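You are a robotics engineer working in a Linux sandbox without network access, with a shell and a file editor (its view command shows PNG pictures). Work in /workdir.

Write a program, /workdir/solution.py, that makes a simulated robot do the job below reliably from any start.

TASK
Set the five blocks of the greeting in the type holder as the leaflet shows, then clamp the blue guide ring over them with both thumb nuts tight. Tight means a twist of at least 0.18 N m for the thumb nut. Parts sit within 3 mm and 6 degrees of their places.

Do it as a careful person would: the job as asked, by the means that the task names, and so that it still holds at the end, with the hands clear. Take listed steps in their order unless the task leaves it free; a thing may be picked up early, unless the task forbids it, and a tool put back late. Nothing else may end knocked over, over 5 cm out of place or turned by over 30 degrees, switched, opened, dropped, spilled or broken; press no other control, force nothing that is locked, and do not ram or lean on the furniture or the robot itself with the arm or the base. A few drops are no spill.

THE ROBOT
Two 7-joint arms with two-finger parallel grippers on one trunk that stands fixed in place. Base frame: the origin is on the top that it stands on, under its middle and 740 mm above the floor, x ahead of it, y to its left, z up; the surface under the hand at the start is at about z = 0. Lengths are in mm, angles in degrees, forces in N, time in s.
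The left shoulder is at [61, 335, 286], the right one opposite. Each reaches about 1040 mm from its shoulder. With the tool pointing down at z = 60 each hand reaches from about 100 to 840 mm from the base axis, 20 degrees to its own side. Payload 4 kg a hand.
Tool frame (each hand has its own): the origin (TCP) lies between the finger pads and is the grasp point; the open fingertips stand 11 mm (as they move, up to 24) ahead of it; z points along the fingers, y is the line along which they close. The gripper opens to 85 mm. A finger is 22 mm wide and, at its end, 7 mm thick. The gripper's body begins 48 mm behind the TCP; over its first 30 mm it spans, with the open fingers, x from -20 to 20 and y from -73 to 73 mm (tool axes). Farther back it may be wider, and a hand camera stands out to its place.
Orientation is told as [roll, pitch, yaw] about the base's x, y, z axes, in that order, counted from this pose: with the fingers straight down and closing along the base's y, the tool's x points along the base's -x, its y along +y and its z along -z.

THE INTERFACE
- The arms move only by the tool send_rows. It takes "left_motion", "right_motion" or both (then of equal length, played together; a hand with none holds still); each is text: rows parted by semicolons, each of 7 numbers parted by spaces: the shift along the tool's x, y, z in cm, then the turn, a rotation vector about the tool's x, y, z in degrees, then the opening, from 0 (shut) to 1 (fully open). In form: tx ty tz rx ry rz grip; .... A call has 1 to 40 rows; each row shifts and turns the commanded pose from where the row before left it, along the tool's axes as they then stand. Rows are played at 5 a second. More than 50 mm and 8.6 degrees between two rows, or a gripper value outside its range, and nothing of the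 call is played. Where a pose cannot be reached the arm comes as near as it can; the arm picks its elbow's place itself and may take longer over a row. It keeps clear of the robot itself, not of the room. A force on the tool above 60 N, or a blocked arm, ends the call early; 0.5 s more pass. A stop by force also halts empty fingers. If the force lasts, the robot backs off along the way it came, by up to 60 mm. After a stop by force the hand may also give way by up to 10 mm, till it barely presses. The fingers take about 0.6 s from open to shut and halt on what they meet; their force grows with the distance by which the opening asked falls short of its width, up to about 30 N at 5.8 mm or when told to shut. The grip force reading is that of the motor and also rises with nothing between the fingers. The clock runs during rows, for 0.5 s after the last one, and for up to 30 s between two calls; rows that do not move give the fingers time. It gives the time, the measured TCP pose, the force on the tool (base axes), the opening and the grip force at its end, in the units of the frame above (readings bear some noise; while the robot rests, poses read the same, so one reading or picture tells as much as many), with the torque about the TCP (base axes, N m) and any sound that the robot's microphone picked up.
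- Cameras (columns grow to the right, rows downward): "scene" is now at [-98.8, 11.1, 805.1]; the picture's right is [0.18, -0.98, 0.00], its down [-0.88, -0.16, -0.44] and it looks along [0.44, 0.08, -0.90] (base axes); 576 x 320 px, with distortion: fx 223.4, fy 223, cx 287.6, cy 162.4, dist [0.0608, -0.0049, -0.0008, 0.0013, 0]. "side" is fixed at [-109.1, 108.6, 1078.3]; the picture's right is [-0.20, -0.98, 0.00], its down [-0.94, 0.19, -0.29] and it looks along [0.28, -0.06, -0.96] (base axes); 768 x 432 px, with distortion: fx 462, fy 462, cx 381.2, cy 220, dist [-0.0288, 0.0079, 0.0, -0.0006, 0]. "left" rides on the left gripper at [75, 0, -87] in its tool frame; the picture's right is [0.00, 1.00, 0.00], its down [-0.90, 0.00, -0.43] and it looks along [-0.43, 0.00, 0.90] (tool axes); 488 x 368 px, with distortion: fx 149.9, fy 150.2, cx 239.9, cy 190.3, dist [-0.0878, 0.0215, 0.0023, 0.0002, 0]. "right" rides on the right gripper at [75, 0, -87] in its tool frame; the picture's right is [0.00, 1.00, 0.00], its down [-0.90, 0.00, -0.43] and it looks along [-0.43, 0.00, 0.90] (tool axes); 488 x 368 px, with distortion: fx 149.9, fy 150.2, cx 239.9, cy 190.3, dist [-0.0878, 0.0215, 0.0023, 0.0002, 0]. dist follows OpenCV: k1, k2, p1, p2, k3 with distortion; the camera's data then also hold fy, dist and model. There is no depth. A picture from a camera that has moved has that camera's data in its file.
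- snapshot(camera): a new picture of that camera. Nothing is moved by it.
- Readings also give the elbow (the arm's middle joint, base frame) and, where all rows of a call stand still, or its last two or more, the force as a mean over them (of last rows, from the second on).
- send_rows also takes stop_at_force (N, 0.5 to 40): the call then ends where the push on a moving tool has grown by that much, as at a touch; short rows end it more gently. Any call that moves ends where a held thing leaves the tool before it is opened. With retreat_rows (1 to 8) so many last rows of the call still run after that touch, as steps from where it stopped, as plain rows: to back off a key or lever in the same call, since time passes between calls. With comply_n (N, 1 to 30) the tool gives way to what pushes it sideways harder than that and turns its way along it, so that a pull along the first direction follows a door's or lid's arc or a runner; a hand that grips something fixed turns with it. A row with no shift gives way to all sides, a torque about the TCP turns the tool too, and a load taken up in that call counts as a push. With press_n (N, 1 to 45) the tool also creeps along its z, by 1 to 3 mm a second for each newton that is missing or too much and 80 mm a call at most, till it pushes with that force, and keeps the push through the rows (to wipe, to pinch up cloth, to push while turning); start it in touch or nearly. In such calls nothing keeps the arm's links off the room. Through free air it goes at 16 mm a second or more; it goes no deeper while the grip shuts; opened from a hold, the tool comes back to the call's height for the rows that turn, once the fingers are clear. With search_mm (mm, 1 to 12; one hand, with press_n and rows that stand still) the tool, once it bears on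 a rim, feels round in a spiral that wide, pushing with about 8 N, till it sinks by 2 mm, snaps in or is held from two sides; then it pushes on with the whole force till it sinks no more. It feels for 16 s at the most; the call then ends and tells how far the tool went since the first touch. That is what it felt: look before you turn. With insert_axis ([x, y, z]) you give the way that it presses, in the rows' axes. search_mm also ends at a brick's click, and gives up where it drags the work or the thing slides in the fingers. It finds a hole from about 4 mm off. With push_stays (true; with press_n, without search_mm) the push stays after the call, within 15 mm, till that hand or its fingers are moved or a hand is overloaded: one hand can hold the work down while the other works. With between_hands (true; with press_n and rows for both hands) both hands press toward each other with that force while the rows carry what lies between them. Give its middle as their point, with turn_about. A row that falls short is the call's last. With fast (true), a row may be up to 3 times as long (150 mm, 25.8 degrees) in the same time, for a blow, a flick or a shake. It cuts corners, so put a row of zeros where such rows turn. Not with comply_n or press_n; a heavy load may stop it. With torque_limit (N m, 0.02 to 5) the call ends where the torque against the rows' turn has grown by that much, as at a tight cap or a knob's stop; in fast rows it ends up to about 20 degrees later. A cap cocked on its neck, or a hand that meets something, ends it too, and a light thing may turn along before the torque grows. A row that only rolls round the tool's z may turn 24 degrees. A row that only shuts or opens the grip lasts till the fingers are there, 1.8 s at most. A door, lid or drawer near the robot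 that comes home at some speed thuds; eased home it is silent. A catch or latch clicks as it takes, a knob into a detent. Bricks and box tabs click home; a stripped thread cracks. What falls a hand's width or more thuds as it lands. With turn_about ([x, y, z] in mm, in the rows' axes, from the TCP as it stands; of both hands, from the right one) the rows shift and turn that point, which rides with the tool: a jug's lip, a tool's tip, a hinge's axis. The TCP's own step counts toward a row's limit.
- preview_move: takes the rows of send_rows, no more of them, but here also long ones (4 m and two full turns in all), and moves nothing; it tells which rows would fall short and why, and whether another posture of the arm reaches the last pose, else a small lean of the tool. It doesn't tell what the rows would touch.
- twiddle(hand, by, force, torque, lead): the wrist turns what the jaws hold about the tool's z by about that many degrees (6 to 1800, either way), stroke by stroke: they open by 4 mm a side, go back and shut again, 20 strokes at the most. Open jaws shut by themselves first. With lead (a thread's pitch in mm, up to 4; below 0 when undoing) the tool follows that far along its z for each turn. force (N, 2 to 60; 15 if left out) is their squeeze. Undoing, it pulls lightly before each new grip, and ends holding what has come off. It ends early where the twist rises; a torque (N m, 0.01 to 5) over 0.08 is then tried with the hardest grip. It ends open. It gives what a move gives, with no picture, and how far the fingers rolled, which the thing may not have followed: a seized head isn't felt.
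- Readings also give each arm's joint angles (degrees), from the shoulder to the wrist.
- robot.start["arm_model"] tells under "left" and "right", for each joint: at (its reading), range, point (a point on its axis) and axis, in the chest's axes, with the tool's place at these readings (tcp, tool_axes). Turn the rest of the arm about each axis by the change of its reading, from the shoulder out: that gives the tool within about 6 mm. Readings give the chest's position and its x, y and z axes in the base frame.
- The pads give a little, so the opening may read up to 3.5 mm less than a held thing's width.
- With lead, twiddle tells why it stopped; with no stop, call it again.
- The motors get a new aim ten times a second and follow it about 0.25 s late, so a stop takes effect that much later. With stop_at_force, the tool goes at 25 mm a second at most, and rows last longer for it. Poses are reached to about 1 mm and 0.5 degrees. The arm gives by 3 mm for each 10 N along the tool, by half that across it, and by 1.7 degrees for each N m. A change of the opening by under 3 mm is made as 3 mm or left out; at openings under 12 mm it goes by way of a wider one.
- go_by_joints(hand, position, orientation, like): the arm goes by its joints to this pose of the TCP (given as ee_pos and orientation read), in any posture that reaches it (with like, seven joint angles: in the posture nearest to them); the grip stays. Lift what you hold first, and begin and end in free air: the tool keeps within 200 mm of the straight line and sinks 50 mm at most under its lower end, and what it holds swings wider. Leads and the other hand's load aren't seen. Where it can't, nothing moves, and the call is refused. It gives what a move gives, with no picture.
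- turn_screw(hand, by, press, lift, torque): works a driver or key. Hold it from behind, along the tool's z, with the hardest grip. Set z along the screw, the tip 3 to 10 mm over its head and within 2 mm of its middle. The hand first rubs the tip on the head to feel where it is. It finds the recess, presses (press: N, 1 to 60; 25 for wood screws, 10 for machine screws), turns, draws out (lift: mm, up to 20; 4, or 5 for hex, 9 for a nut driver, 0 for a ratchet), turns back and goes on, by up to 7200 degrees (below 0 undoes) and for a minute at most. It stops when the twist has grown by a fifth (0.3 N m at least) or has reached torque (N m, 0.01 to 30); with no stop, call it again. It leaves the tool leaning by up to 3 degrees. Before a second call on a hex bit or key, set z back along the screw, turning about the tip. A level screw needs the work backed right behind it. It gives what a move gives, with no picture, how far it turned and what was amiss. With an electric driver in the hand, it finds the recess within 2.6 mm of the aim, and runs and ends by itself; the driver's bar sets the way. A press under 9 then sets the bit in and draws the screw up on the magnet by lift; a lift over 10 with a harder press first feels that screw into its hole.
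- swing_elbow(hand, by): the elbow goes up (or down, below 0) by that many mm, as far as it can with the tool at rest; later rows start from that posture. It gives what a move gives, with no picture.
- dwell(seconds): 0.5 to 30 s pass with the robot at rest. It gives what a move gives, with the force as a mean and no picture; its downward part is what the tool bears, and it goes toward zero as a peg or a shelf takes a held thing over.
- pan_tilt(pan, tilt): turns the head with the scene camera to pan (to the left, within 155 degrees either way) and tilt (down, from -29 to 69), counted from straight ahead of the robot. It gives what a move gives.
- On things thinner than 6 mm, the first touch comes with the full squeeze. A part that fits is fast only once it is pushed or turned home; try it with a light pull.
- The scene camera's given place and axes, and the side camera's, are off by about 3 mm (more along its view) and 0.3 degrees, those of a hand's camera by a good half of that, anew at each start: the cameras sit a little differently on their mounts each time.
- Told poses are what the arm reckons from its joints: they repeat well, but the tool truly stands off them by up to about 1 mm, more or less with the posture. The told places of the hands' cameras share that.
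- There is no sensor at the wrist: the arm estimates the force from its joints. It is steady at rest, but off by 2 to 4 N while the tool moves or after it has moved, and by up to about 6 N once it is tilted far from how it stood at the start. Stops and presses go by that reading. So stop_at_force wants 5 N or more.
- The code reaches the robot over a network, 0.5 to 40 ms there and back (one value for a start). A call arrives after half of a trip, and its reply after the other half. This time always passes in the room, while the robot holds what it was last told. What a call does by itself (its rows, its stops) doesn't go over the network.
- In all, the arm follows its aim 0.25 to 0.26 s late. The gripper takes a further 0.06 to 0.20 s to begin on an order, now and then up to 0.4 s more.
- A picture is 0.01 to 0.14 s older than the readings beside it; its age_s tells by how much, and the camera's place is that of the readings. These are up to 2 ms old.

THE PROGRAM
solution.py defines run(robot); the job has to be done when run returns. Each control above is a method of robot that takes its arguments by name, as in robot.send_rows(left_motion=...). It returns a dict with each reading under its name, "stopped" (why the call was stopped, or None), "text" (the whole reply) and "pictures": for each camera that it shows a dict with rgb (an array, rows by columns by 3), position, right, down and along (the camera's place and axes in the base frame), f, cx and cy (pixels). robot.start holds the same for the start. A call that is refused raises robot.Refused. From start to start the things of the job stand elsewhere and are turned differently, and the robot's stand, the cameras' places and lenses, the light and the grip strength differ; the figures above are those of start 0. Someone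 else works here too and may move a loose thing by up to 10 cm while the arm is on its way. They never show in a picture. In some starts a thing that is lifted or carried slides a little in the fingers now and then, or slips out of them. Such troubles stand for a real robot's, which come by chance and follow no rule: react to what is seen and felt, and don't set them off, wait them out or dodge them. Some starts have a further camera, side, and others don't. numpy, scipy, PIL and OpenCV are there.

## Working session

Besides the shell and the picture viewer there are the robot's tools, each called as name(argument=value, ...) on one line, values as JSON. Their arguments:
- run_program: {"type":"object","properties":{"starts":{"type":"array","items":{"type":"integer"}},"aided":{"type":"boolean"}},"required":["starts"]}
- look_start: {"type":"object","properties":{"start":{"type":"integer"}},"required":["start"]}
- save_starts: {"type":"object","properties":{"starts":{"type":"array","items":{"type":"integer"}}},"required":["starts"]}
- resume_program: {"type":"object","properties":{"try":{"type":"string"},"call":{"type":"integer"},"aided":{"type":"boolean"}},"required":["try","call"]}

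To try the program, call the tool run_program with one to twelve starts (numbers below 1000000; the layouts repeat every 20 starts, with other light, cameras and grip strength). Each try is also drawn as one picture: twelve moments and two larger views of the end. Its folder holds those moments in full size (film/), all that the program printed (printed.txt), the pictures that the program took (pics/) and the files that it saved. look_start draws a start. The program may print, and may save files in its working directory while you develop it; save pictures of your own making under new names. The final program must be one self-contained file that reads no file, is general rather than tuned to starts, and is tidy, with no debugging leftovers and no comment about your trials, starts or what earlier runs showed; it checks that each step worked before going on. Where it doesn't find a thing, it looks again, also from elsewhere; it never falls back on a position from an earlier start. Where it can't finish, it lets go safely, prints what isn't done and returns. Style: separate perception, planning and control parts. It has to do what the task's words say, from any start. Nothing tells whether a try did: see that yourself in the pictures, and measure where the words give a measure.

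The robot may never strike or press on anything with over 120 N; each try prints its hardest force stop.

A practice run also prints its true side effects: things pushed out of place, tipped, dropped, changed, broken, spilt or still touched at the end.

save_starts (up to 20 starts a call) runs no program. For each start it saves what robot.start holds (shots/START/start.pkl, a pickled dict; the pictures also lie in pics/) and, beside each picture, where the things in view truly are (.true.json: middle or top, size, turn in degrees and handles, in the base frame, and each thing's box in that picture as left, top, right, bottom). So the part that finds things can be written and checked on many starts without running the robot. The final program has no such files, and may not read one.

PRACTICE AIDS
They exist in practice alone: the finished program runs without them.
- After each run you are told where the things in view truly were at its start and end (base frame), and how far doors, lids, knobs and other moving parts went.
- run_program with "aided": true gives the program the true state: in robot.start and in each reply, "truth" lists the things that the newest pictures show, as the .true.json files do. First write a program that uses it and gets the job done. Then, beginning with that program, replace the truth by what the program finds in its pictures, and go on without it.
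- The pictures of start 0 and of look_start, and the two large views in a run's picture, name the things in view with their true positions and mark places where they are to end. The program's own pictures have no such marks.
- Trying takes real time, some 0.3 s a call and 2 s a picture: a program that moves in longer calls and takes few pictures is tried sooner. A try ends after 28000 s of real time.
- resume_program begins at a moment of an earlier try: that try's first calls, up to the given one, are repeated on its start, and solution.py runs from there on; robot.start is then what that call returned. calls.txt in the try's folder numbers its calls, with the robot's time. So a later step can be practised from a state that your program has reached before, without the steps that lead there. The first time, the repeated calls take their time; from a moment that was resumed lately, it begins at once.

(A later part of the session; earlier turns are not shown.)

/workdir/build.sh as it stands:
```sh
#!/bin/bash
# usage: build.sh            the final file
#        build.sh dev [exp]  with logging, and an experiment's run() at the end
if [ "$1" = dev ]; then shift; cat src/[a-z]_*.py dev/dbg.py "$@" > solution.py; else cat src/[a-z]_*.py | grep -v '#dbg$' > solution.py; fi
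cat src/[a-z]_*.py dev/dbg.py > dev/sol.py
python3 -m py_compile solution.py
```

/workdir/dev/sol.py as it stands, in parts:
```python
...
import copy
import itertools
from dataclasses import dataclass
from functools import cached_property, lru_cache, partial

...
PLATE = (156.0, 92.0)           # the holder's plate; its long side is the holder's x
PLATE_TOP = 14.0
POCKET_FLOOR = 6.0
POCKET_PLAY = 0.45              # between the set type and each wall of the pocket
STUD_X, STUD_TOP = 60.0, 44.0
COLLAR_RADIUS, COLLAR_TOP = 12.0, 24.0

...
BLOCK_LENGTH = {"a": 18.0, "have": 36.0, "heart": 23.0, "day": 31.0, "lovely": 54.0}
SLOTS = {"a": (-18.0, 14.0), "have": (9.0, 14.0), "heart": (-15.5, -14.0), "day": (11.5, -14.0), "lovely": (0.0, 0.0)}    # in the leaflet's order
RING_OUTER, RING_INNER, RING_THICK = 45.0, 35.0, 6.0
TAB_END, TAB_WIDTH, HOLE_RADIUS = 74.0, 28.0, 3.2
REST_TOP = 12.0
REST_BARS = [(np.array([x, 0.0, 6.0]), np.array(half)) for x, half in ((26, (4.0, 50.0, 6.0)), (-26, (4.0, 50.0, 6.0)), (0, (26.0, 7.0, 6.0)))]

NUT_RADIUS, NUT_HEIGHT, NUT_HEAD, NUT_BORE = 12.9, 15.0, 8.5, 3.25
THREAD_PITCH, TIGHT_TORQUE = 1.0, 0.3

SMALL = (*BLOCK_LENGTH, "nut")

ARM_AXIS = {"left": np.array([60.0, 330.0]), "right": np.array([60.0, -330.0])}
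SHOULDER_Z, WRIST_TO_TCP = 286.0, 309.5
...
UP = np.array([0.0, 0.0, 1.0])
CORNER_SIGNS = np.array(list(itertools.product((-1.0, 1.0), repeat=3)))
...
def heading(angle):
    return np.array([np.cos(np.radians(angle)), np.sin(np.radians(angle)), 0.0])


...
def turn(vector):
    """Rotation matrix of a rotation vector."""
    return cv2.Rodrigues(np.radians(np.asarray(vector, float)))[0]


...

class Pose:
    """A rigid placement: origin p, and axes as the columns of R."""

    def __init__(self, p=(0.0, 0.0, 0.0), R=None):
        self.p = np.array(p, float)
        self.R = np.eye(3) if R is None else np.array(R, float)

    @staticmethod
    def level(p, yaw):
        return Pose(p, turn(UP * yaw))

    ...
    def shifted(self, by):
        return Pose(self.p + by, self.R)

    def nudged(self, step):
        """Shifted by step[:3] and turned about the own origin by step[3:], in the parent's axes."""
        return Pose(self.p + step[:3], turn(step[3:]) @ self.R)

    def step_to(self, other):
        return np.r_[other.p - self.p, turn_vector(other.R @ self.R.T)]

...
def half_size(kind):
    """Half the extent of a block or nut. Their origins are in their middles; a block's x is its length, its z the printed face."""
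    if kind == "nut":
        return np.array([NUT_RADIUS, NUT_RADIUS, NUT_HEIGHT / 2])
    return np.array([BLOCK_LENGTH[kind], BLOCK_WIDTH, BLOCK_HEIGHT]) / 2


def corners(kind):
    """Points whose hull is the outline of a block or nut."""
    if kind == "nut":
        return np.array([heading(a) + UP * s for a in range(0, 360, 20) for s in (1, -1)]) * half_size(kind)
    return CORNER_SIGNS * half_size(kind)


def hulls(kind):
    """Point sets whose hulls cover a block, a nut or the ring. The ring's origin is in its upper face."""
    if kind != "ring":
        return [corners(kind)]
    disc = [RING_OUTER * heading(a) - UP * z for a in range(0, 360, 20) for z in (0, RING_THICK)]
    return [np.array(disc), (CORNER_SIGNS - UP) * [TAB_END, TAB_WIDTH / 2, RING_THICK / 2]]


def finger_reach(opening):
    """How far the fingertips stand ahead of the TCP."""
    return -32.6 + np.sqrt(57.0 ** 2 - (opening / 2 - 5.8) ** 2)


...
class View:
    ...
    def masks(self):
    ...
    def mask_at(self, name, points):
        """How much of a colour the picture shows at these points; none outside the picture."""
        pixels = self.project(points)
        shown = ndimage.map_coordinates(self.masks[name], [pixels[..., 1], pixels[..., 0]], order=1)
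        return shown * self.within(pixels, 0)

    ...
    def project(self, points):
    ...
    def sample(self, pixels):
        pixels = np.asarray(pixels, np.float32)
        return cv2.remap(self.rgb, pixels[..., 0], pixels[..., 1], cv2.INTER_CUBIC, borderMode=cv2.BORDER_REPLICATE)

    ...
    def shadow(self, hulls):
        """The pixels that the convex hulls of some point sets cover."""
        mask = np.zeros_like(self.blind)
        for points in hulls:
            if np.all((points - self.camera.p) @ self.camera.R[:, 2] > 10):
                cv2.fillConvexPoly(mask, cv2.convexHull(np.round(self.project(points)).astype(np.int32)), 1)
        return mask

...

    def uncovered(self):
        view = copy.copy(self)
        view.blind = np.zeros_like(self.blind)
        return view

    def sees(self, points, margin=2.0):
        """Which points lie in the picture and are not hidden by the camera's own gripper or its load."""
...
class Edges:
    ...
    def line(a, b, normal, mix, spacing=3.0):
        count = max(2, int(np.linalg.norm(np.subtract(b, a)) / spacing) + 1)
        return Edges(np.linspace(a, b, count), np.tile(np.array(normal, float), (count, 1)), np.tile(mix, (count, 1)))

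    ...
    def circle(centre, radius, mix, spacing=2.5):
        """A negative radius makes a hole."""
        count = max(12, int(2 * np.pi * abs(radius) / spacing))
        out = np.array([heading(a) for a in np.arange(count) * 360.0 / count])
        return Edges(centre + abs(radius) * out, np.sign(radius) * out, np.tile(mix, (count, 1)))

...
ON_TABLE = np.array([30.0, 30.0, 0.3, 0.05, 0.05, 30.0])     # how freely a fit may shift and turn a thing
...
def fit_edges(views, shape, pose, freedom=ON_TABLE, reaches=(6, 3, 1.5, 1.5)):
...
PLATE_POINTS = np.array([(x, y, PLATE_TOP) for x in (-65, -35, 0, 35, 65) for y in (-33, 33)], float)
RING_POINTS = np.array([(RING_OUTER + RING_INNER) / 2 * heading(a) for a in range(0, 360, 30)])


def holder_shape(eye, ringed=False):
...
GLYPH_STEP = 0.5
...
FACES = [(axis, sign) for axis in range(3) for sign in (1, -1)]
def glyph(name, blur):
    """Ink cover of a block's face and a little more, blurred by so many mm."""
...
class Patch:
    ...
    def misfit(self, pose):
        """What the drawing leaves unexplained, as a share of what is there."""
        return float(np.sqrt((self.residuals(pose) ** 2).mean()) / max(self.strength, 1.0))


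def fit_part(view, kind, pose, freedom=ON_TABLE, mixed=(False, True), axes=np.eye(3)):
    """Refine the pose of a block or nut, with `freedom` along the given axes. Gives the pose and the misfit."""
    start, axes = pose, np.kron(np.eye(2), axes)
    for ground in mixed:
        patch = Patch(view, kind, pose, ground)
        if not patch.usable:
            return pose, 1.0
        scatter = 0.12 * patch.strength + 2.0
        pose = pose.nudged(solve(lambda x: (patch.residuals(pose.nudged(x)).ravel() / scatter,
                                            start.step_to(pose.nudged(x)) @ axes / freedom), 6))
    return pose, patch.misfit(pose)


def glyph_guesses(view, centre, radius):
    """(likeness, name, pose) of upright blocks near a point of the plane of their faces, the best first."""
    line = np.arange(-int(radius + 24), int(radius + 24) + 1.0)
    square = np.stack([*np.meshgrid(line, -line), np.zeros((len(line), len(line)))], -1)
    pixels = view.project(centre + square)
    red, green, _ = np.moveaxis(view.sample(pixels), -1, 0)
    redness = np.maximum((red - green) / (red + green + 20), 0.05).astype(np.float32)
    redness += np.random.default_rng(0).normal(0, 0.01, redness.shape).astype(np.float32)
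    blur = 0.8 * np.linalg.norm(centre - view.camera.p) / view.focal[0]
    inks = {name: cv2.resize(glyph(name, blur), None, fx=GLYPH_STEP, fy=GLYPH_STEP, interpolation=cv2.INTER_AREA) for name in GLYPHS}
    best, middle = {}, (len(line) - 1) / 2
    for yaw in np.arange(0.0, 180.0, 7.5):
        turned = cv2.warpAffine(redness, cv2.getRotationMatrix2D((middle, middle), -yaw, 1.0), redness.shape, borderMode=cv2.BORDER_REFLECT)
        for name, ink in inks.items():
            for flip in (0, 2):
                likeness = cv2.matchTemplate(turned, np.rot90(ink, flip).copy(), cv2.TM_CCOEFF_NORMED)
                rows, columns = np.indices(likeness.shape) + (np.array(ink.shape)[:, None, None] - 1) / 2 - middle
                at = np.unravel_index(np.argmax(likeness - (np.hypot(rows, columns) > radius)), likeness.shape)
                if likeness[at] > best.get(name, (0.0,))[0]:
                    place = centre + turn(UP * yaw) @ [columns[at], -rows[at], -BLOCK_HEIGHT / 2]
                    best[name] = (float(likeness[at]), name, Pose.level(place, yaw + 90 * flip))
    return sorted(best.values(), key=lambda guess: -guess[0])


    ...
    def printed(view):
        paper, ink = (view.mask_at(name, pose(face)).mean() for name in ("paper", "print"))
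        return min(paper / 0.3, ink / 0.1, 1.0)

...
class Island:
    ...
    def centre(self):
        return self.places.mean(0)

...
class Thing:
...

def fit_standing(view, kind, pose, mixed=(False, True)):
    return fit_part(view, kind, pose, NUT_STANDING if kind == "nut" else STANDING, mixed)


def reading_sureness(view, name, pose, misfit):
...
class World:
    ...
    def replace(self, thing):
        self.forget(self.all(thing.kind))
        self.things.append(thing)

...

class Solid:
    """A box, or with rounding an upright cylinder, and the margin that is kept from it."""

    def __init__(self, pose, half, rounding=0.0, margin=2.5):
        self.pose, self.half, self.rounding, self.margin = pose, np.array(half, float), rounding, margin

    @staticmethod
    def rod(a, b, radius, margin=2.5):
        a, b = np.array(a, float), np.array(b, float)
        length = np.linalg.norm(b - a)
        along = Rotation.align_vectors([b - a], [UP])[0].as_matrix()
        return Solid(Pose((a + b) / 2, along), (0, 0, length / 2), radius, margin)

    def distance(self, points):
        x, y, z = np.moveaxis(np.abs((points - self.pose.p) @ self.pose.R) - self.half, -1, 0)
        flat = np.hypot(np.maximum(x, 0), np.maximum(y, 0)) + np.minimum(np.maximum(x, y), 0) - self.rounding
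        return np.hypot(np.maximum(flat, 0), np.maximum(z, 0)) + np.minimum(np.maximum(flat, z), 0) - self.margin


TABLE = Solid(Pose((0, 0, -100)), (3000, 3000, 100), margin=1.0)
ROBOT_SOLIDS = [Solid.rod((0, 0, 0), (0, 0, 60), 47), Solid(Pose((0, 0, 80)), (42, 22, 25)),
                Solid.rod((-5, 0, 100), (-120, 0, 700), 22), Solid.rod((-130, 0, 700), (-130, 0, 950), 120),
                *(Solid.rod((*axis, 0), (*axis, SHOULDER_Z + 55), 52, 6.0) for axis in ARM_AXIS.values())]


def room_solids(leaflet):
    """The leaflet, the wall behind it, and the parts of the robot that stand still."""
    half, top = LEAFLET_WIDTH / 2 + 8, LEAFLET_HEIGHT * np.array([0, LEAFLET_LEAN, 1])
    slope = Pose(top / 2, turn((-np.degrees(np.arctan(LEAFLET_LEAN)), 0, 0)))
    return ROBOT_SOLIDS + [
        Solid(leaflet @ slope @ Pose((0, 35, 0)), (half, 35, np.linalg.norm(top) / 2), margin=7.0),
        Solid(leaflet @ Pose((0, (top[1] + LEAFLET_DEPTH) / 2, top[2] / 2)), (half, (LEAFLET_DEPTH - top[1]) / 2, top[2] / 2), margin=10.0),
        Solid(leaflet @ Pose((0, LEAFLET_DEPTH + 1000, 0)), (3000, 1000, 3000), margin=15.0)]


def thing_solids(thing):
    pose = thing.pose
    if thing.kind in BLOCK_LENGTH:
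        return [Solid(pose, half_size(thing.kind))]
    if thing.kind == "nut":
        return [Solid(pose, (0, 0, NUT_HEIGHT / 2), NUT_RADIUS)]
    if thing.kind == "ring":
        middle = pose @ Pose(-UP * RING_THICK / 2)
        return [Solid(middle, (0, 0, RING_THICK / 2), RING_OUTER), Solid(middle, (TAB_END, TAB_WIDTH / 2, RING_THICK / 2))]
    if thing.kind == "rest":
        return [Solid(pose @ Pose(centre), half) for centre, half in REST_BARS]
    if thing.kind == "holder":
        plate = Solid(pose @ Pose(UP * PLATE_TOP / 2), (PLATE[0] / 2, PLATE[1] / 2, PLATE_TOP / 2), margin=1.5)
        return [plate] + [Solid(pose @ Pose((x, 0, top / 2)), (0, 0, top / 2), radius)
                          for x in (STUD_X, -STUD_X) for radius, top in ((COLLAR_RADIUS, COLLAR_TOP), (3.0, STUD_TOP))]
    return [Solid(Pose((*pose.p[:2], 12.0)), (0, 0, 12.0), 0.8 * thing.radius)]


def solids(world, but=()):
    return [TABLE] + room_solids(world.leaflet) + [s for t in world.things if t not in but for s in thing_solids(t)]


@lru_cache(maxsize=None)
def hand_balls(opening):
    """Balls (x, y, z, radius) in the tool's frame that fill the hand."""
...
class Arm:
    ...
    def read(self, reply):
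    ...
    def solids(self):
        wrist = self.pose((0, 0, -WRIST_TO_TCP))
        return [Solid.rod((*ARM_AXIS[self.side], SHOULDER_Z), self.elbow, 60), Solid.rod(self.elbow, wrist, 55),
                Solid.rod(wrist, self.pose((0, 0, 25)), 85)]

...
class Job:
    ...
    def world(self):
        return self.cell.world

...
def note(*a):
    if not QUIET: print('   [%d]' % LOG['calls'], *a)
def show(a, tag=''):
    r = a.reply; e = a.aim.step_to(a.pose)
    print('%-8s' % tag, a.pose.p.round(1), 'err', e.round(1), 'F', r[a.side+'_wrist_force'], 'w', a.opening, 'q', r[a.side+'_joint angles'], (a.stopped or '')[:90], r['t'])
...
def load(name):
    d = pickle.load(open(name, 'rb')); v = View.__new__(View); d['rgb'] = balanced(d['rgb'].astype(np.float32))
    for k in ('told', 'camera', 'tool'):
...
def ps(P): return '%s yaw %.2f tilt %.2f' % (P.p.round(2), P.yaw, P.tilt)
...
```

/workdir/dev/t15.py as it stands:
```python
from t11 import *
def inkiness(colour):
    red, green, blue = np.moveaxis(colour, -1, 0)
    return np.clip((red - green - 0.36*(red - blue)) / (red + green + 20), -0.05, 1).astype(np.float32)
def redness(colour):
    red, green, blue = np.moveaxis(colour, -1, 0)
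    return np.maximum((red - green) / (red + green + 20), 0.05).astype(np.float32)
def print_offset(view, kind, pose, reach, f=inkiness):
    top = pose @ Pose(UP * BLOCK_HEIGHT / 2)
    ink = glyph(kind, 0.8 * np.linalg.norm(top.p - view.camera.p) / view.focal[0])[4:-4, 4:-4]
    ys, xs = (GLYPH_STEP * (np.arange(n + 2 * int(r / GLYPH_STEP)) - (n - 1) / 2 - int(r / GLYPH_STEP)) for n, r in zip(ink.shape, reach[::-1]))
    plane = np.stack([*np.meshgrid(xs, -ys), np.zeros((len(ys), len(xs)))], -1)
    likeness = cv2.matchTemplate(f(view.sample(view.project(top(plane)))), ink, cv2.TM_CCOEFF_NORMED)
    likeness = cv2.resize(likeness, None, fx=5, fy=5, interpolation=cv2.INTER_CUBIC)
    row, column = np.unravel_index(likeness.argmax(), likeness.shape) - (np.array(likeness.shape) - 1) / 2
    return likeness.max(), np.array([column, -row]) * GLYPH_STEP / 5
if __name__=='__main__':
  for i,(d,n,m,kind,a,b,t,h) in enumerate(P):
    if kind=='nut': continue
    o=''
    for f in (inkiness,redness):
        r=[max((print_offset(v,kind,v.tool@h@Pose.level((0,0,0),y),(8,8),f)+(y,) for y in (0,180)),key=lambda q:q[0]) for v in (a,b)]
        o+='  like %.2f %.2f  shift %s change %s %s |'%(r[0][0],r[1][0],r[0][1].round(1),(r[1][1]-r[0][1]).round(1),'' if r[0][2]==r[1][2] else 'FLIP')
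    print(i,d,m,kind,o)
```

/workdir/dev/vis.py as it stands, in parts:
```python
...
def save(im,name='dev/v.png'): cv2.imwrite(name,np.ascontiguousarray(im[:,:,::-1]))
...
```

```bash
cd /workdir; python3 - <<'E'
import re
def sub(path, old, new, count=1):
    s=open(path).read(); assert s.count(old)>=1,(path,old[:60]); open(path,'w').write(s.replace(old,new,count))
A='src/a_base.py'
sub(A,'import itertools\n','import itertools\nimport re\n')
sub(A,'PLATE_TOP = 14.0\nPOCKET_FLOOR = 6.0\n','PLATE_TOP = 15.0\nPOCKET, POCKET_FLOOR = (54.9, 42.9), 6.0\n')
sub(A,'COLLAR_RADIUS, COLLAR_TOP = 12.0, 24.0','COLLAR_RADIUS, COLLAR_TOP = 12.0, 25.0')
sub(A,'(0, (26.0, 7.0, 6.0)))]','(0, (26.0, 7.0, 6.0)))]')
sub(A,'NUT_RADIUS, NUT_HEIGHT, NUT_HEAD, NUT_BORE = 12.9, 15.0, 8.5, 3.25\nTHREAD_PITCH, TIGHT_TORQUE = 1.0, 0.3\n',
 'NUT_RADIUS, NUT_HEIGHT, NUT_HEAD, NUT_NECK, NUT_BORE = 12.9, 15.0, 8.5, 7.0, 3.25\nTHREAD_PITCH = 1.0\n')
sub(A,'SMALL = (*BLOCK_LENGTH, "nut")\n','SMALL = (*BLOCK_LENGTH, "nut")\nPARTS = (*SLOTS, "ring", "nut", "nut")\n')
s=open(A).read()
s=s.replace('''def finger_reach(opening):''','''class Solid:
    """A box, or with rounding an upright cylinder; a hollow in it; and the margin that is kept from it."""

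    def __init__(self, pose, half, rounding=0.0, margin=0.0, hollow=None):
        self.pose, self.half, self.rounding, self.margin, self.hollow = pose, np.array(half, float), rounding, margin, hollow

    @staticmethod
    def rod(a, b, radius, margin=2.5):
        a, b = np.array(a, float), np.array(b, float)
        along = Rotation.align_vectors([b - a], [UP])[0].as_matrix()
        return Solid(Pose((a + b) / 2, along), (0, 0, np.linalg.norm(b - a) / 2), radius, margin)

    def distance(self, points):
        x, y, z = np.moveaxis(np.abs((points - self.pose.p) @ self.pose.R) - self.half, -1, 0)
        flat = np.hypot(np.maximum(x, 0), np.maximum(y, 0)) + np.minimum(np.maximum(x, y), 0) - self.rounding
        distance = np.hypot(np.maximum(flat, 0), np.maximum(z, 0)) + np.minimum(np.maximum(flat, z), 0)
        if self.hollow:
            distance = np.maximum(distance, -self.hollow.distance(points))
        return distance - self.margin


def thing_solids(thing, margin=0.0):
    pose = thing.pose
    if thing.kind in BLOCK_LENGTH:
        return [Solid(pose, half_size(thing.kind), 0.0, margin)]
    if thing.kind == "nut":
        return [Solid(pose, (0, 0, NUT_HEIGHT / 2), NUT_RADIUS, margin)]
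    if thing.kind == "ring":
        middle = pose @ Pose(-UP * RING_THICK / 2)
        bore = Solid(middle, (0, 0, 100), RING_INNER)
        return [Solid(middle, (0, 0, RING_THICK / 2), RING_OUTER, margin, bore),
                Solid(middle, (TAB_END, TAB_WIDTH / 2, RING_THICK / 2), 0.0, margin, bore)]
    if thing.kind == "rest":
        return [Solid(pose @ Pose(centre), half, 0.0, margin) for centre, half in REST_BARS]
    if thing.kind == "holder":
        pocket = Solid(pose @ Pose(UP * (POCKET_FLOOR + 100)), (POCKET[0] / 2, POCKET[1] / 2, 100))
        plate = Solid(pose @ Pose(UP * PLATE_TOP / 2), (PLATE[0] / 2, PLATE[1] / 2, PLATE_TOP / 2), 0.0, 0.4 * margin, pocket)
        return [plate] + [Solid(pose @ Pose((x, 0, top / 2)), (0, 0, top / 2), radius, margin)
                          for x in (STUD_X, -STUD_X) for radius, top in ((COLLAR_RADIUS, COLLAR_TOP), (3.0, STUD_TOP))]
    return [Solid(Pose((*pose.p[:2], 12.0)), (0, 0, 12.0), 0.8 * thing.radius, margin)]


def finger_reach(opening):''')
open(A,'w').write(s)

F='src/f_plan.py'
s=open(F).read()
i=s.index('class Solid:'); j=s.index('TABLE = Solid(')
s=s[:i].rstrip('\n')+'\n\n'+s[j:]
i=s.index('def thing_solids'); j=s.index('@lru_cache(maxsize=None)\ndef hand_balls')
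s=s[:i]+'''def solids(world, but=(), margin=2.5):
    return [TABLE] + room_solids(world.leaflet) + [s for t in world.things if t not in but for s in thing_solids(t, margin)]


'''+s[j:]
s=s.replace('Solid(Pose((0, 0, 80)), (42, 22, 25)),','Solid(Pose((0, 0, 80)), (42, 22, 25), margin=2.5),')
open(F,'w').write(s)

B='src/b_view.py'
sub(B,'''    def uncovered(self):
        view = copy.copy(self)
        view.blind = np.zeros_like(self.blind)
        return view
''','''    def blinded(self, blind):
        """The same picture with other pixels ruled out."""
        view = copy.copy(self)
        view.blind = np.broadcast_to(blind, self.blind.shape).astype(np.uint8)
        return view
''')
s=open(B).read()
s=s.replace('''RING_POINTS = np.array([(RING_OUTER + RING_INNER) / 2 * heading(a) for a in range(0, 360, 30)])
''','''RING_POINTS = np.array([(RING_OUTER + RING_INNER) / 2 * heading(a) for a in range(0, 360, 30)])
TAB_POINTS = np.array([(s * x, y, 0) for s in (1, -1) for x in (50, 56, 62, 68) for y in (-11, -7, 7, 11)], float)
''')
s=s.rstrip('\n')+'''


def fit_ring(views, guess, freedom):
    """The ring's pose, or None. Its circles fit however it is turned, so the turn is taken from the tabs."""
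    def tabs_shown(pose):
        return np.concatenate([view.mask_at("blue", pose(TAB_POINTS))[view.sees(pose(TAB_POINTS))] for view in views])

    pose = fit_edges(views, ring_shape, guess, freedom, (10, 6, 3)).pose
    turned = [pose @ Pose.level((0, 0, 0), yaw) for yaw in sorted(range(-90, 90, 3), key=abs)]
    fit = fit_edges(views, ring_shape, max(turned, key=lambda p: np.sum(tabs_shown(p) - 0.5)), freedom)
    tabs = tabs_shown(fit.pose)
    note("ring fit", ps(fit.pose), round(fit.share, 2), fit.count, round(fit.spread), len(tabs), tabs.sum().round(1))  #dbg
    return fit.pose if fit.is_sure and fit.share > 0.72 and len(tabs) > 7 and tabs.mean() > 0.8 else None


'''
open(B,'w').write(s)

C='src/c_block.py'
sub(C,'''def glyph_guesses(view''','''def inkiness(colour):
    """About zero for bare wood in any light, and higher where it is printed."""
    red, green, blue = np.moveaxis(colour, -1, 0)
    return np.maximum((red - green - 0.36 * (red - blue)) / (red + green + 20), -0.05)


def find_mark(view, kind, pose, reach):
    """Look for a block's print or a nut's bore in the plane of its upper face. Gives the likeness and the shift in that plane."""
    face = pose @ Pose(UP * half_size(kind)[2])
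    blur = 0.8 * np.linalg.norm(face.p - view.camera.p) / view.focal[0]
    if kind == "nut":
        mark = ndtr((NUT_BORE - GLYPH_STEP * np.hypot(*np.mgrid[-12:13, -12:13])) / blur)
    else:
        mark = glyph(kind, blur)[4:-4, 4:-4]
    ys, xs = (spaced(GLYPH_STEP * size / 2 + reach, GLYPH_STEP) for size in mark.shape)
    colour = view.sample(view.project(face(np.stack([*np.meshgrid(xs, -ys), np.zeros((len(ys), len(xs)))], -1))))
    shown = -np.log(colour[..., :2].sum(-1) + 30) if kind == "nut" else inkiness(colour)
    likeness = cv2.matchTemplate(shown.astype(np.float32), mark.astype(np.float32), cv2.TM_CCOEFF_NORMED)
    likeness = cv2.resize(likeness, None, fx=5, fy=5, interpolation=cv2.INTER_CUBIC)
    row, column = np.unravel_index(likeness.argmax(), likeness.shape) - (np.array(likeness.shape) - 1) / 2
    return float(likeness.max()), np.array([column, -row, 0.0]) * GLYPH_STEP / 5


def glyph_guesses(view''')
sub(A,'''class Pose:''','''def spaced(half, step):
    """The middles of equal pieces, each about a step long, from -half to half."""
    count = max(1, round(2 * half / step))
    return (np.arange(count) + 0.5) * 2 * half / count - half


class Pose:''')
# fit_part no longer needs other axes
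sub(C,'''def fit_part(view, kind, pose, freedom=ON_TABLE, mixed=(False, True), axes=np.eye(3)):
    """Refine the pose of a block or nut, with `freedom` along the given axes. Gives the pose and the misfit."""
    start, axes = pose, np.kron(np.eye(2), axes)
''','''def fit_standing(view, kind, pose, mixed=(False, True)):
    """Refine the pose of an upright block or nut. Gives the pose and the misfit."""
    start, freedom = pose, np.array([30.0, 30.0, 0.02, 0.01, 0.01, 0.01 if kind == "nut" else 30.0])
''')
sub(C,'start.step_to(pose.nudged(x)) @ axes / freedom','start.step_to(pose.nudged(x)) / freedom')
E
cat > src/d_stray.py <<'E'
# ======================================================================================
# Perception: a thing that has fallen and may lie anyhow, from pictures taken all round it
# ======================================================================================

STRAY_RANGE = 90.0          # how far from the point that the pictures aim at it is looked for
QUARTER_TURNS = [(0, 0, 0), (180, 0, 0), (90, 0, 0), (0, 90, 0)]


def box_skin(half, step):
    rows = []
    for axis, sign in FACES:
        points = list(itertools.product(*([sign * h] if i == axis else spaced(h, step) for i, h in enumerate(half))))
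        normal = np.eye(3)[axis] * sign * 4 * np.prod(half) / half[axis] / len(points)
        rows += [np.r_[point, normal] for point in points]
    return np.array(rows)


def turned_skin(profile, step):
    """The profile is a list of (radius, height) that has the outside on its left."""
    rows = []
    for a, b in itertools.pairwise(np.array(profile)):
        shares = spaced(0.5, step / np.linalg.norm(b - a)) + 0.5
        for radius, z in a + np.outer(shares, b - a):
            angles = spaced(180.0, np.degrees(step / radius))
            out, up = (b - a)[::-1] * [-1, 1] * 2 * np.pi * radius / len(shares) / len(angles)
            rows += [np.r_[radius * heading(angle) + z * UP, out * heading(angle) + up * UP] for angle in angles]
    return np.array(rows)


@lru_cache(maxsize=None)
def skin(kind):
    """Points spread over a thing, and their outward normals, each as long as the area that it stands for."""
    if kind == "ring":
        tab = box_skin(np.array([TAB_END - RING_OUTER, TAB_WIDTH, RING_THICK]) / 2, 5.0)
        rows = [tab + [s * (TAB_END + RING_OUTER) / 2, 0, -RING_THICK / 2, 0, 0, 0] for s in (1, -1)]
        profile = [(RING_INNER, -RING_THICK), (RING_INNER, 0), (RING_OUTER, 0), (RING_OUTER, -RING_THICK), (RING_INNER, -RING_THICK)]
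        rows = np.vstack(rows + [turned_skin(profile, 5.0)])
    elif kind == "nut":
        top, shoulder = NUT_HEIGHT / 2, NUT_HEIGHT / 2 - NUT_HEAD
        rows = turned_skin([(NUT_BORE, top), (NUT_RADIUS, top), (NUT_RADIUS, shoulder), (NUT_NECK, shoulder), (NUT_NECK, -top), (NUT_BORE, -top)], 2.6)
    else:
        rows = box_skin(half_size(kind), 2.5 + BLOCK_LENGTH[kind] / 60)
    return rows[:, :3], rows[:, 3:]


def colour_of(kind):
    return "blue" if kind == "ring" else "warm"


def thing_hulls(thing, growth=1.0):
    """Point sets whose hulls cover a wooden, brass or blue thing."""
    if thing.kind == "rest":
        return [thing.pose(centre + CORNER_SIGNS * (half + 25 * (growth - 1))) for centre, half in REST_BARS]
    return [thing.pose(points * growth) for points in hulls(thing.kind)]


class Relief:
    """The height of the known things round a point. They are made a little slimmer, so that a stray may lean on them."""

    def __init__(self, centre, things):
        self.step, line, levels = 1.5, spaced(2 * STRAY_RANGE, 1.5), np.arange(1.0, 70.0)
        self.corner = centre[:2] + line[0]
        grid = np.stack(np.meshgrid(line, line, indexing="ij"), -1) + centre[:2]
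        self.heights = np.zeros(grid.shape[:2])
        for solid in (solid for thing in things for solid in thing_solids(thing)):
            near = np.linalg.norm(grid - solid.pose.p[:2], axis=-1) < np.linalg.norm(solid.half) + solid.rounding
            columns = np.pad(grid[near], ((0, 0), (0, 1)))[:, None] + np.outer(levels, UP)
            self.heights[near] = np.maximum(self.heights[near], ((solid.distance(columns) < -0.9) * (levels + 1)).max(1))

    def gap(self, points):
        """How high points are above it."""
        cells = np.clip(np.round((points[..., :2] - self.corner) / self.step).astype(int), 0, len(self.heights) - 1)
        return points[..., 2] - self.heights[cells[..., 0], cells[..., 1]]


class Witness:
    """What one picture says of a stray: 1 where its colour shows and no known thing explains that, -1 where it doesn't show."""

    def __init__(self, view, kind, things, relief):
        self.view, colour = view, colour_of(kind)
        rays = view.rays(np.moveaxis(np.indices(view.blind.shape)[::-1], 0, -1))
        slopes = rays / np.minimum(rays[..., 2:], -1e-3)
        floor = np.zeros(view.blind.shape)
        for z in np.arange(1.0, 48.0, 2.0):
            floor[relief.gap(view.camera.p + slopes * (z - view.camera.p[2])) < 0] = z
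        alike = [points for t in things if t.kind != "holder" and colour_of(t.kind) == colour for points in thing_hulls(t, 1.06)]
        on_wood = np.where(view.masks["brass"], 0.6, -0.3) if kind == "nut" else 0.0
        says = np.where(view.masks[colour], np.where(view.shadow(alike), on_wood, 1.0), -1.0)
        says *= view.sees(view.camera.p + slopes * (15.0 - view.camera.p[2]))
        self.maps = np.dstack([cv2.GaussianBlur(says, (0, 0), 1.0), floor, inkiness(view.rgb)]).astype(np.float32)

    def at(self, points):
        """For rows of points: what it says of them, whether no known thing hides them, and their inkiness."""
        pixels = self.view.project(points).astype(np.float32)
        says, floor, ink = np.moveaxis(cv2.remap(self.maps, pixels, None, cv2.INTER_LINEAR), -1, 0)
        open_to_it = points[..., 2] > floor - 2.0
        return says * open_to_it, open_to_it, ink


class StraySearch:
    """Finds the pose in which a thing covers most of its unexplained colour and least of any other, while it rests on something."""

    def __init__(self, views, kind, centre, things):
        self.kind, self.centre = kind, centre
        self.relief = Relief(centre, things)
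        self.witnesses = [Witness(view, kind, things, self.relief) for view in views]
        self.points, self.normals = skin(kind)
        self.section = np.linalg.norm(self.normals, axis=1).sum() / 4
        self.random = np.random.default_rng(0)

    def placed(self, p, R):
        return p[:, None] + self.points @ R.transpose(0, 2, 1)

    def areas(self, p, R):
        """For each pose, witness and point of the skin: the area that it shows, times what the witness says."""
        points, areas = self.placed(p, R), []
        for witness in self.witnesses:
            sight = np.einsum("ni,nij->nj", witness.view.camera.p - p, R)
            facing = np.maximum(sight / np.linalg.norm(sight, axis=1, keepdims=True) @ self.normals.T, 0)
            areas.append(facing * witness.at(points)[0] / len(self.witnesses))
        return np.stack(areas, 1)

    def rate(self, p, R):
        gap = self.relief.gap(self.placed(p, R)).min(1)
        return self.areas(p, R).sum((1, 2)) / self.section - 0.05 * np.maximum(np.abs(gap - 0.5) - 1.0, 0)

    def rested(self, p, R):
        return p - np.outer(self.relief.gap(self.placed(p, R)).min(1), UP)

    def seeds(self):
        """Points that show the unexplained colour from all sides."""
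        points = self.centre * [1, 1, 0] + self.random.uniform((-STRAY_RANGE, -STRAY_RANGE, 0), (STRAY_RANGE, STRAY_RANGE, 55), (300, 300, 3))
        says = np.array([witness.at(points)[0] for witness in self.witnesses])
        return points[(says.mean(0) > 0.3) & (says.min(0) > -0.4) & (self.relief.gap(points) > 0)]

    def climb(self, seeds, R, may_tilt):
        """Let many poses improve by ever smaller random steps, and keep ever fewer of them. Gives the best score and pose."""
        inner = self.random.choice(self.points, len(R)) * (1.0 if self.kind == "ring" else self.random.random((len(R), 1)))
        p = self.rested(self.random.choice(seeds, len(R)) - np.einsum("nij,nj->ni", R, inner), R)
        scores = self.rate(p, R)
        ways = np.r_[1, 1, 1, np.array([may_tilt, may_tilt, 1]) * 70 / np.linalg.norm(self.points, axis=1).max()]
        for size, count in ((6, 120), (4, 60), (3, 30), (2, 16), (1.4, 10), (0.9, 6), (0.5, 3)):
            keep = np.argsort(-scores)[:count]
            p, R, scores = p[keep], R[keep], scores[keep]
            for _ in range(5):
                parents = np.tile(np.arange(count), max(5, 120 // count))
                steps = self.random.normal(size=(len(parents), 6)) * ways * size * (self.random.random((len(parents), 6)) < 0.6)
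                new_R = np.vstack([R, Rotation.from_rotvec(steps[:, 3:], degrees=True).as_matrix() @ R[parents]])
                new_p = np.vstack([p, p[parents] + steps[:, :3]])
                new_scores = np.r_[scores, self.rate(new_p[count:], new_R[count:])]
                best = new_scores.reshape(-1, count).argmax(0) * count + np.arange(count)
                p, R, scores = new_p[best], new_R[best], new_scores[best]
        best = scores.argmax()
        return scores[best], Pose(p[best], R[best])

    def run(self, count=2500):
        """The area that the stray explains and its pose, or None. A pose flat on a face is preferred."""
        seeds = self.seeds()
        if len(seeds) < 12:
            return None
        yaws = Rotation.from_rotvec(np.outer(self.random.uniform(0, 360, count), UP), degrees=True)
        faces = Rotation.from_rotvec(self.random.choice(QUARTER_TURNS[:1] if self.kind == "ring" else QUARTER_TURNS, count), degrees=True)
        tilts = Rotation.from_rotvec(self.random.normal(size=(count, 3)) * (14 if self.kind == "ring" else 40), degrees=True)
        flat_score, flat = self.climb(seeds, (yaws * faces).as_matrix(), False)
        score, pose = self.climb(seeds, (tilts * yaws * faces).as_matrix(), True)
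        note("stray", self.kind, len(seeds), "flat %.3f" % flat_score, ps(flat), "free %.3f" % score, ps(pose))  #dbg
        if flat_score > score - 0.025:
            score, pose = flat_score, Pose(self.rested(flat.p[None], flat.R[None])[0], flat.R)
        areas = self.areas(pose.p[None], pose.R[None])
        note("stray purity %.2f" % (areas.sum() / np.abs(areas).sum()))  #dbg
        if score < 0.15 or areas.sum() < 0.72 * np.abs(areas).sum():
            return None
        return score * self.section, self.print_up(pose) if self.kind in BLOCK_LENGTH else pose

    def print_up(self, pose):
        """Of the poses in which a block takes up the same room, the one that has the print where ink shows, or else out of sight."""
        half = half_size(self.kind)
        middle = np.array([[(x, y, half[2]) for x in spaced(4.0, 1.0) for y in spaced(3.0, 1.0)]])

        def ink_shown(option):
            total = 0.0
            for witness in self.witnesses:
                sight = witness.view.camera.p - option(UP * half[2])
                says, open_to_it, ink = witness.at(option(middle))
                weight = max(option.R[:, 2] @ sight / np.linalg.norm(sight) - 0.2, 0.0)
                total += weight * np.mean(open_to_it * (says > -0.2) * (np.minimum(ink, 0.2) - 0.045))
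            note("ink", ps(option), round(total, 3))  #dbg
            return total

        turns = [(0, 0, 0), (0, 180, 0)] + ([(0, 90, 0), (0, -90, 0)] if half[0] == half[2] else [])
        return max((pose @ Pose(R=turn(vector)) for vector in turns), key=ink_shown)


E
cat > dev/t18.py <<'E'
from sol import *
from vis import *
import glob,sys,time
NAMES={'shortest':'a','thumb':'nut','guide':'ring','type':'holder','ring':'rest'}
def kind_of(t): w=t['name'].split()[0]; return NAMES.get(w,w)
def known_from(truth,skip):
    out=[]
    for t in truth:
        k=kind_of(t)
        if k=='leaflet' or t is skip or t['tilt']>4: continue
        z={'holder':0,'rest':0,'ring':t['foot_top_z'][1]}.get(k,np.mean(t['foot_top_z']))
        out.append(Thing(k,Pose.level((*t['centre'][:2],z),t['yaw'])))
    return out
def draw(views,kind,pose,h=50):
    ims=[]
    for v in views:
        u,w=np.clip(v.project(pose.p),-100,600).astype(int); f=300/(2*h)
        im=up(np.clip(np.pad(v.rgb,((400,400),(400,400),(0,0)))*1.25,0,255).astype(np.uint8)[w+400-h:w+400+h,u+400-h:u+400+h],f)
        pts=skin(kind)[0][::2] if kind in('ring',) else corners(kind)
        if kind in BLOCK_LENGTH: pts=np.vstack([pts,UP*11.5])
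        for q,c in zip((v.project(pose(pts))-[u-h,w-h]+0.5)*f,pts): cv2.circle(im,tuple(q.astype(int)),2,(255,0,255) if c[2]>0 else (0,255,0),-1)
        ims.append(im)
    return ims
if __name__=='__main__':
    ims=[]
    for run,ns,kind in (('016_start16',(110,118,136,139),'have'),('016_start7',(241,245,259,273),'ring'),('016_start7',(476,491,500,525),'nut'),('016_start8',(106,109,114,169),'a')):
        V=[load(f'runs/{run}/v{n:03d}.pkl') for n in ns]
        for v in V:
            if not np.allclose(v.camera.p,v.told.p): v.camera=v.camera.shifted(UP*1.1)
        if run=='016_start7' and kind=='ring': V=[load(f'runs/{run}/v{n:03d}.pkl') for n in (238,241,245,249)]
        if run=='016_start8': V=[load(f'runs/{run}/v{n:03d}.pkl') for n in (106,109,114,111)]
        t=max((t for t in V[0].truth if kind_of(t)==kind),key=lambda t:t['tilt']); print('TRUE',t)
        t0=time.time(); r=StraySearch(V,kind,np.array(t['centre'])+[20,-15,0],known_from(V[0].truth,t)).run(); print(r and (r[0],ps(r[1])),time.time()-t0)
        if r: ims+=draw(V,kind,r[1],90 if kind=='ring' else 35)
    save(grid(ims,4))
E
./build.sh dev; python3 dev/t18.py
```

```text
TRUE {'name': 'have type block', 'centre': [436.0, 202.0, 7.0], 'size': [36.0, 14.0, 23.0], 'yaw': 141.0, 'tilt': 90, 'foot_top_z': [0.0, 14.0]}
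   [0] stray have 1016 flat 0.915 [436.26 202.43   6.99] yaw 140.70 tilt 90.00 free 0.926 [435.93 202.26   8.42] yaw 141.00 tilt 78.64
   [0] stray purity 0.90
   [0] ink [436.26 202.43   7.  ] yaw 140.70 tilt 90.00 -0.041
   [0] ink [436.26 202.43   7.  ] yaw -39.30 tilt 90.00 0.006
(np.float64(756.3575905560192), '[436.26 202.43   7.  ] yaw -39.30 tilt 90.00') 2.445816993713379
TRUE {'name': 'guide ring', 'centre': [388.0, 286.0, 27.0], 'size': [148.0, 90.0, 6.0], 'yaw': 84.0, 'tilt': 13, 'foot_top_z': [5.0, 49.0]}
   [0] stray ring 4970 flat 0.884 [384.48 289.07  22.43] yaw 86.70 tilt 0.00 free 1.164 [388.56 285.57  28.86] yaw -96.03 tilt 13.02
   [0] stray purity 0.99
(np.float64(3684.472544061912), '[388.56 285.57  28.86] yaw -96.03 tilt 13.02') 3.0799496173858643
TRUE {'name': 'thumb nut', 'centre': [445.0, 424.0, 8.0], 'size': [26.0, 26.0, 15.0], 'yaw': 156.0, 'tilt': 180, 'foot_top_z': [0.0, 15.0]}
   [0] stray nut 523 flat 0.833 [444.46 424.56   8.79] yaw -94.63 tilt 180.00 free 0.848 [444.12 424.99   8.96] yaw -172.41 tilt 169.80
   [0] stray purity 0.97
(np.float64(406.7486265462872), '[444.46 424.56   7.5 ] yaw -94.63 tilt 180.00') 2.1800105571746826
TRUE {'name': 'shortest type block', 'centre': [361.0, 252.0, 24.0], 'size': [18.0, 14.0, 23.0], 'yaw': 135.0, 'tilt': 90, 'foot_top_z': [15.0, 33.0]}
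   [0] stray a 991 flat 0.922 [361.38 252.96  23.54] yaw 134.40 tilt 90.00 free 0.944 [361.18 253.05  24.09] yaw -129.44 tilt 89.49
   [0] stray purity 1.00
   [0] ink [361.38 252.96  24.  ] yaw 134.40 tilt 90.00 -0.037
   [0] ink [361.38 252.96  24.  ] yaw -45.74 tilt 90.00 0.0
(np.float64(455.2889861622491), '[361.38 252.96  24.  ] yaw -45.74 tilt 90.00') 1.9840223789215088
```

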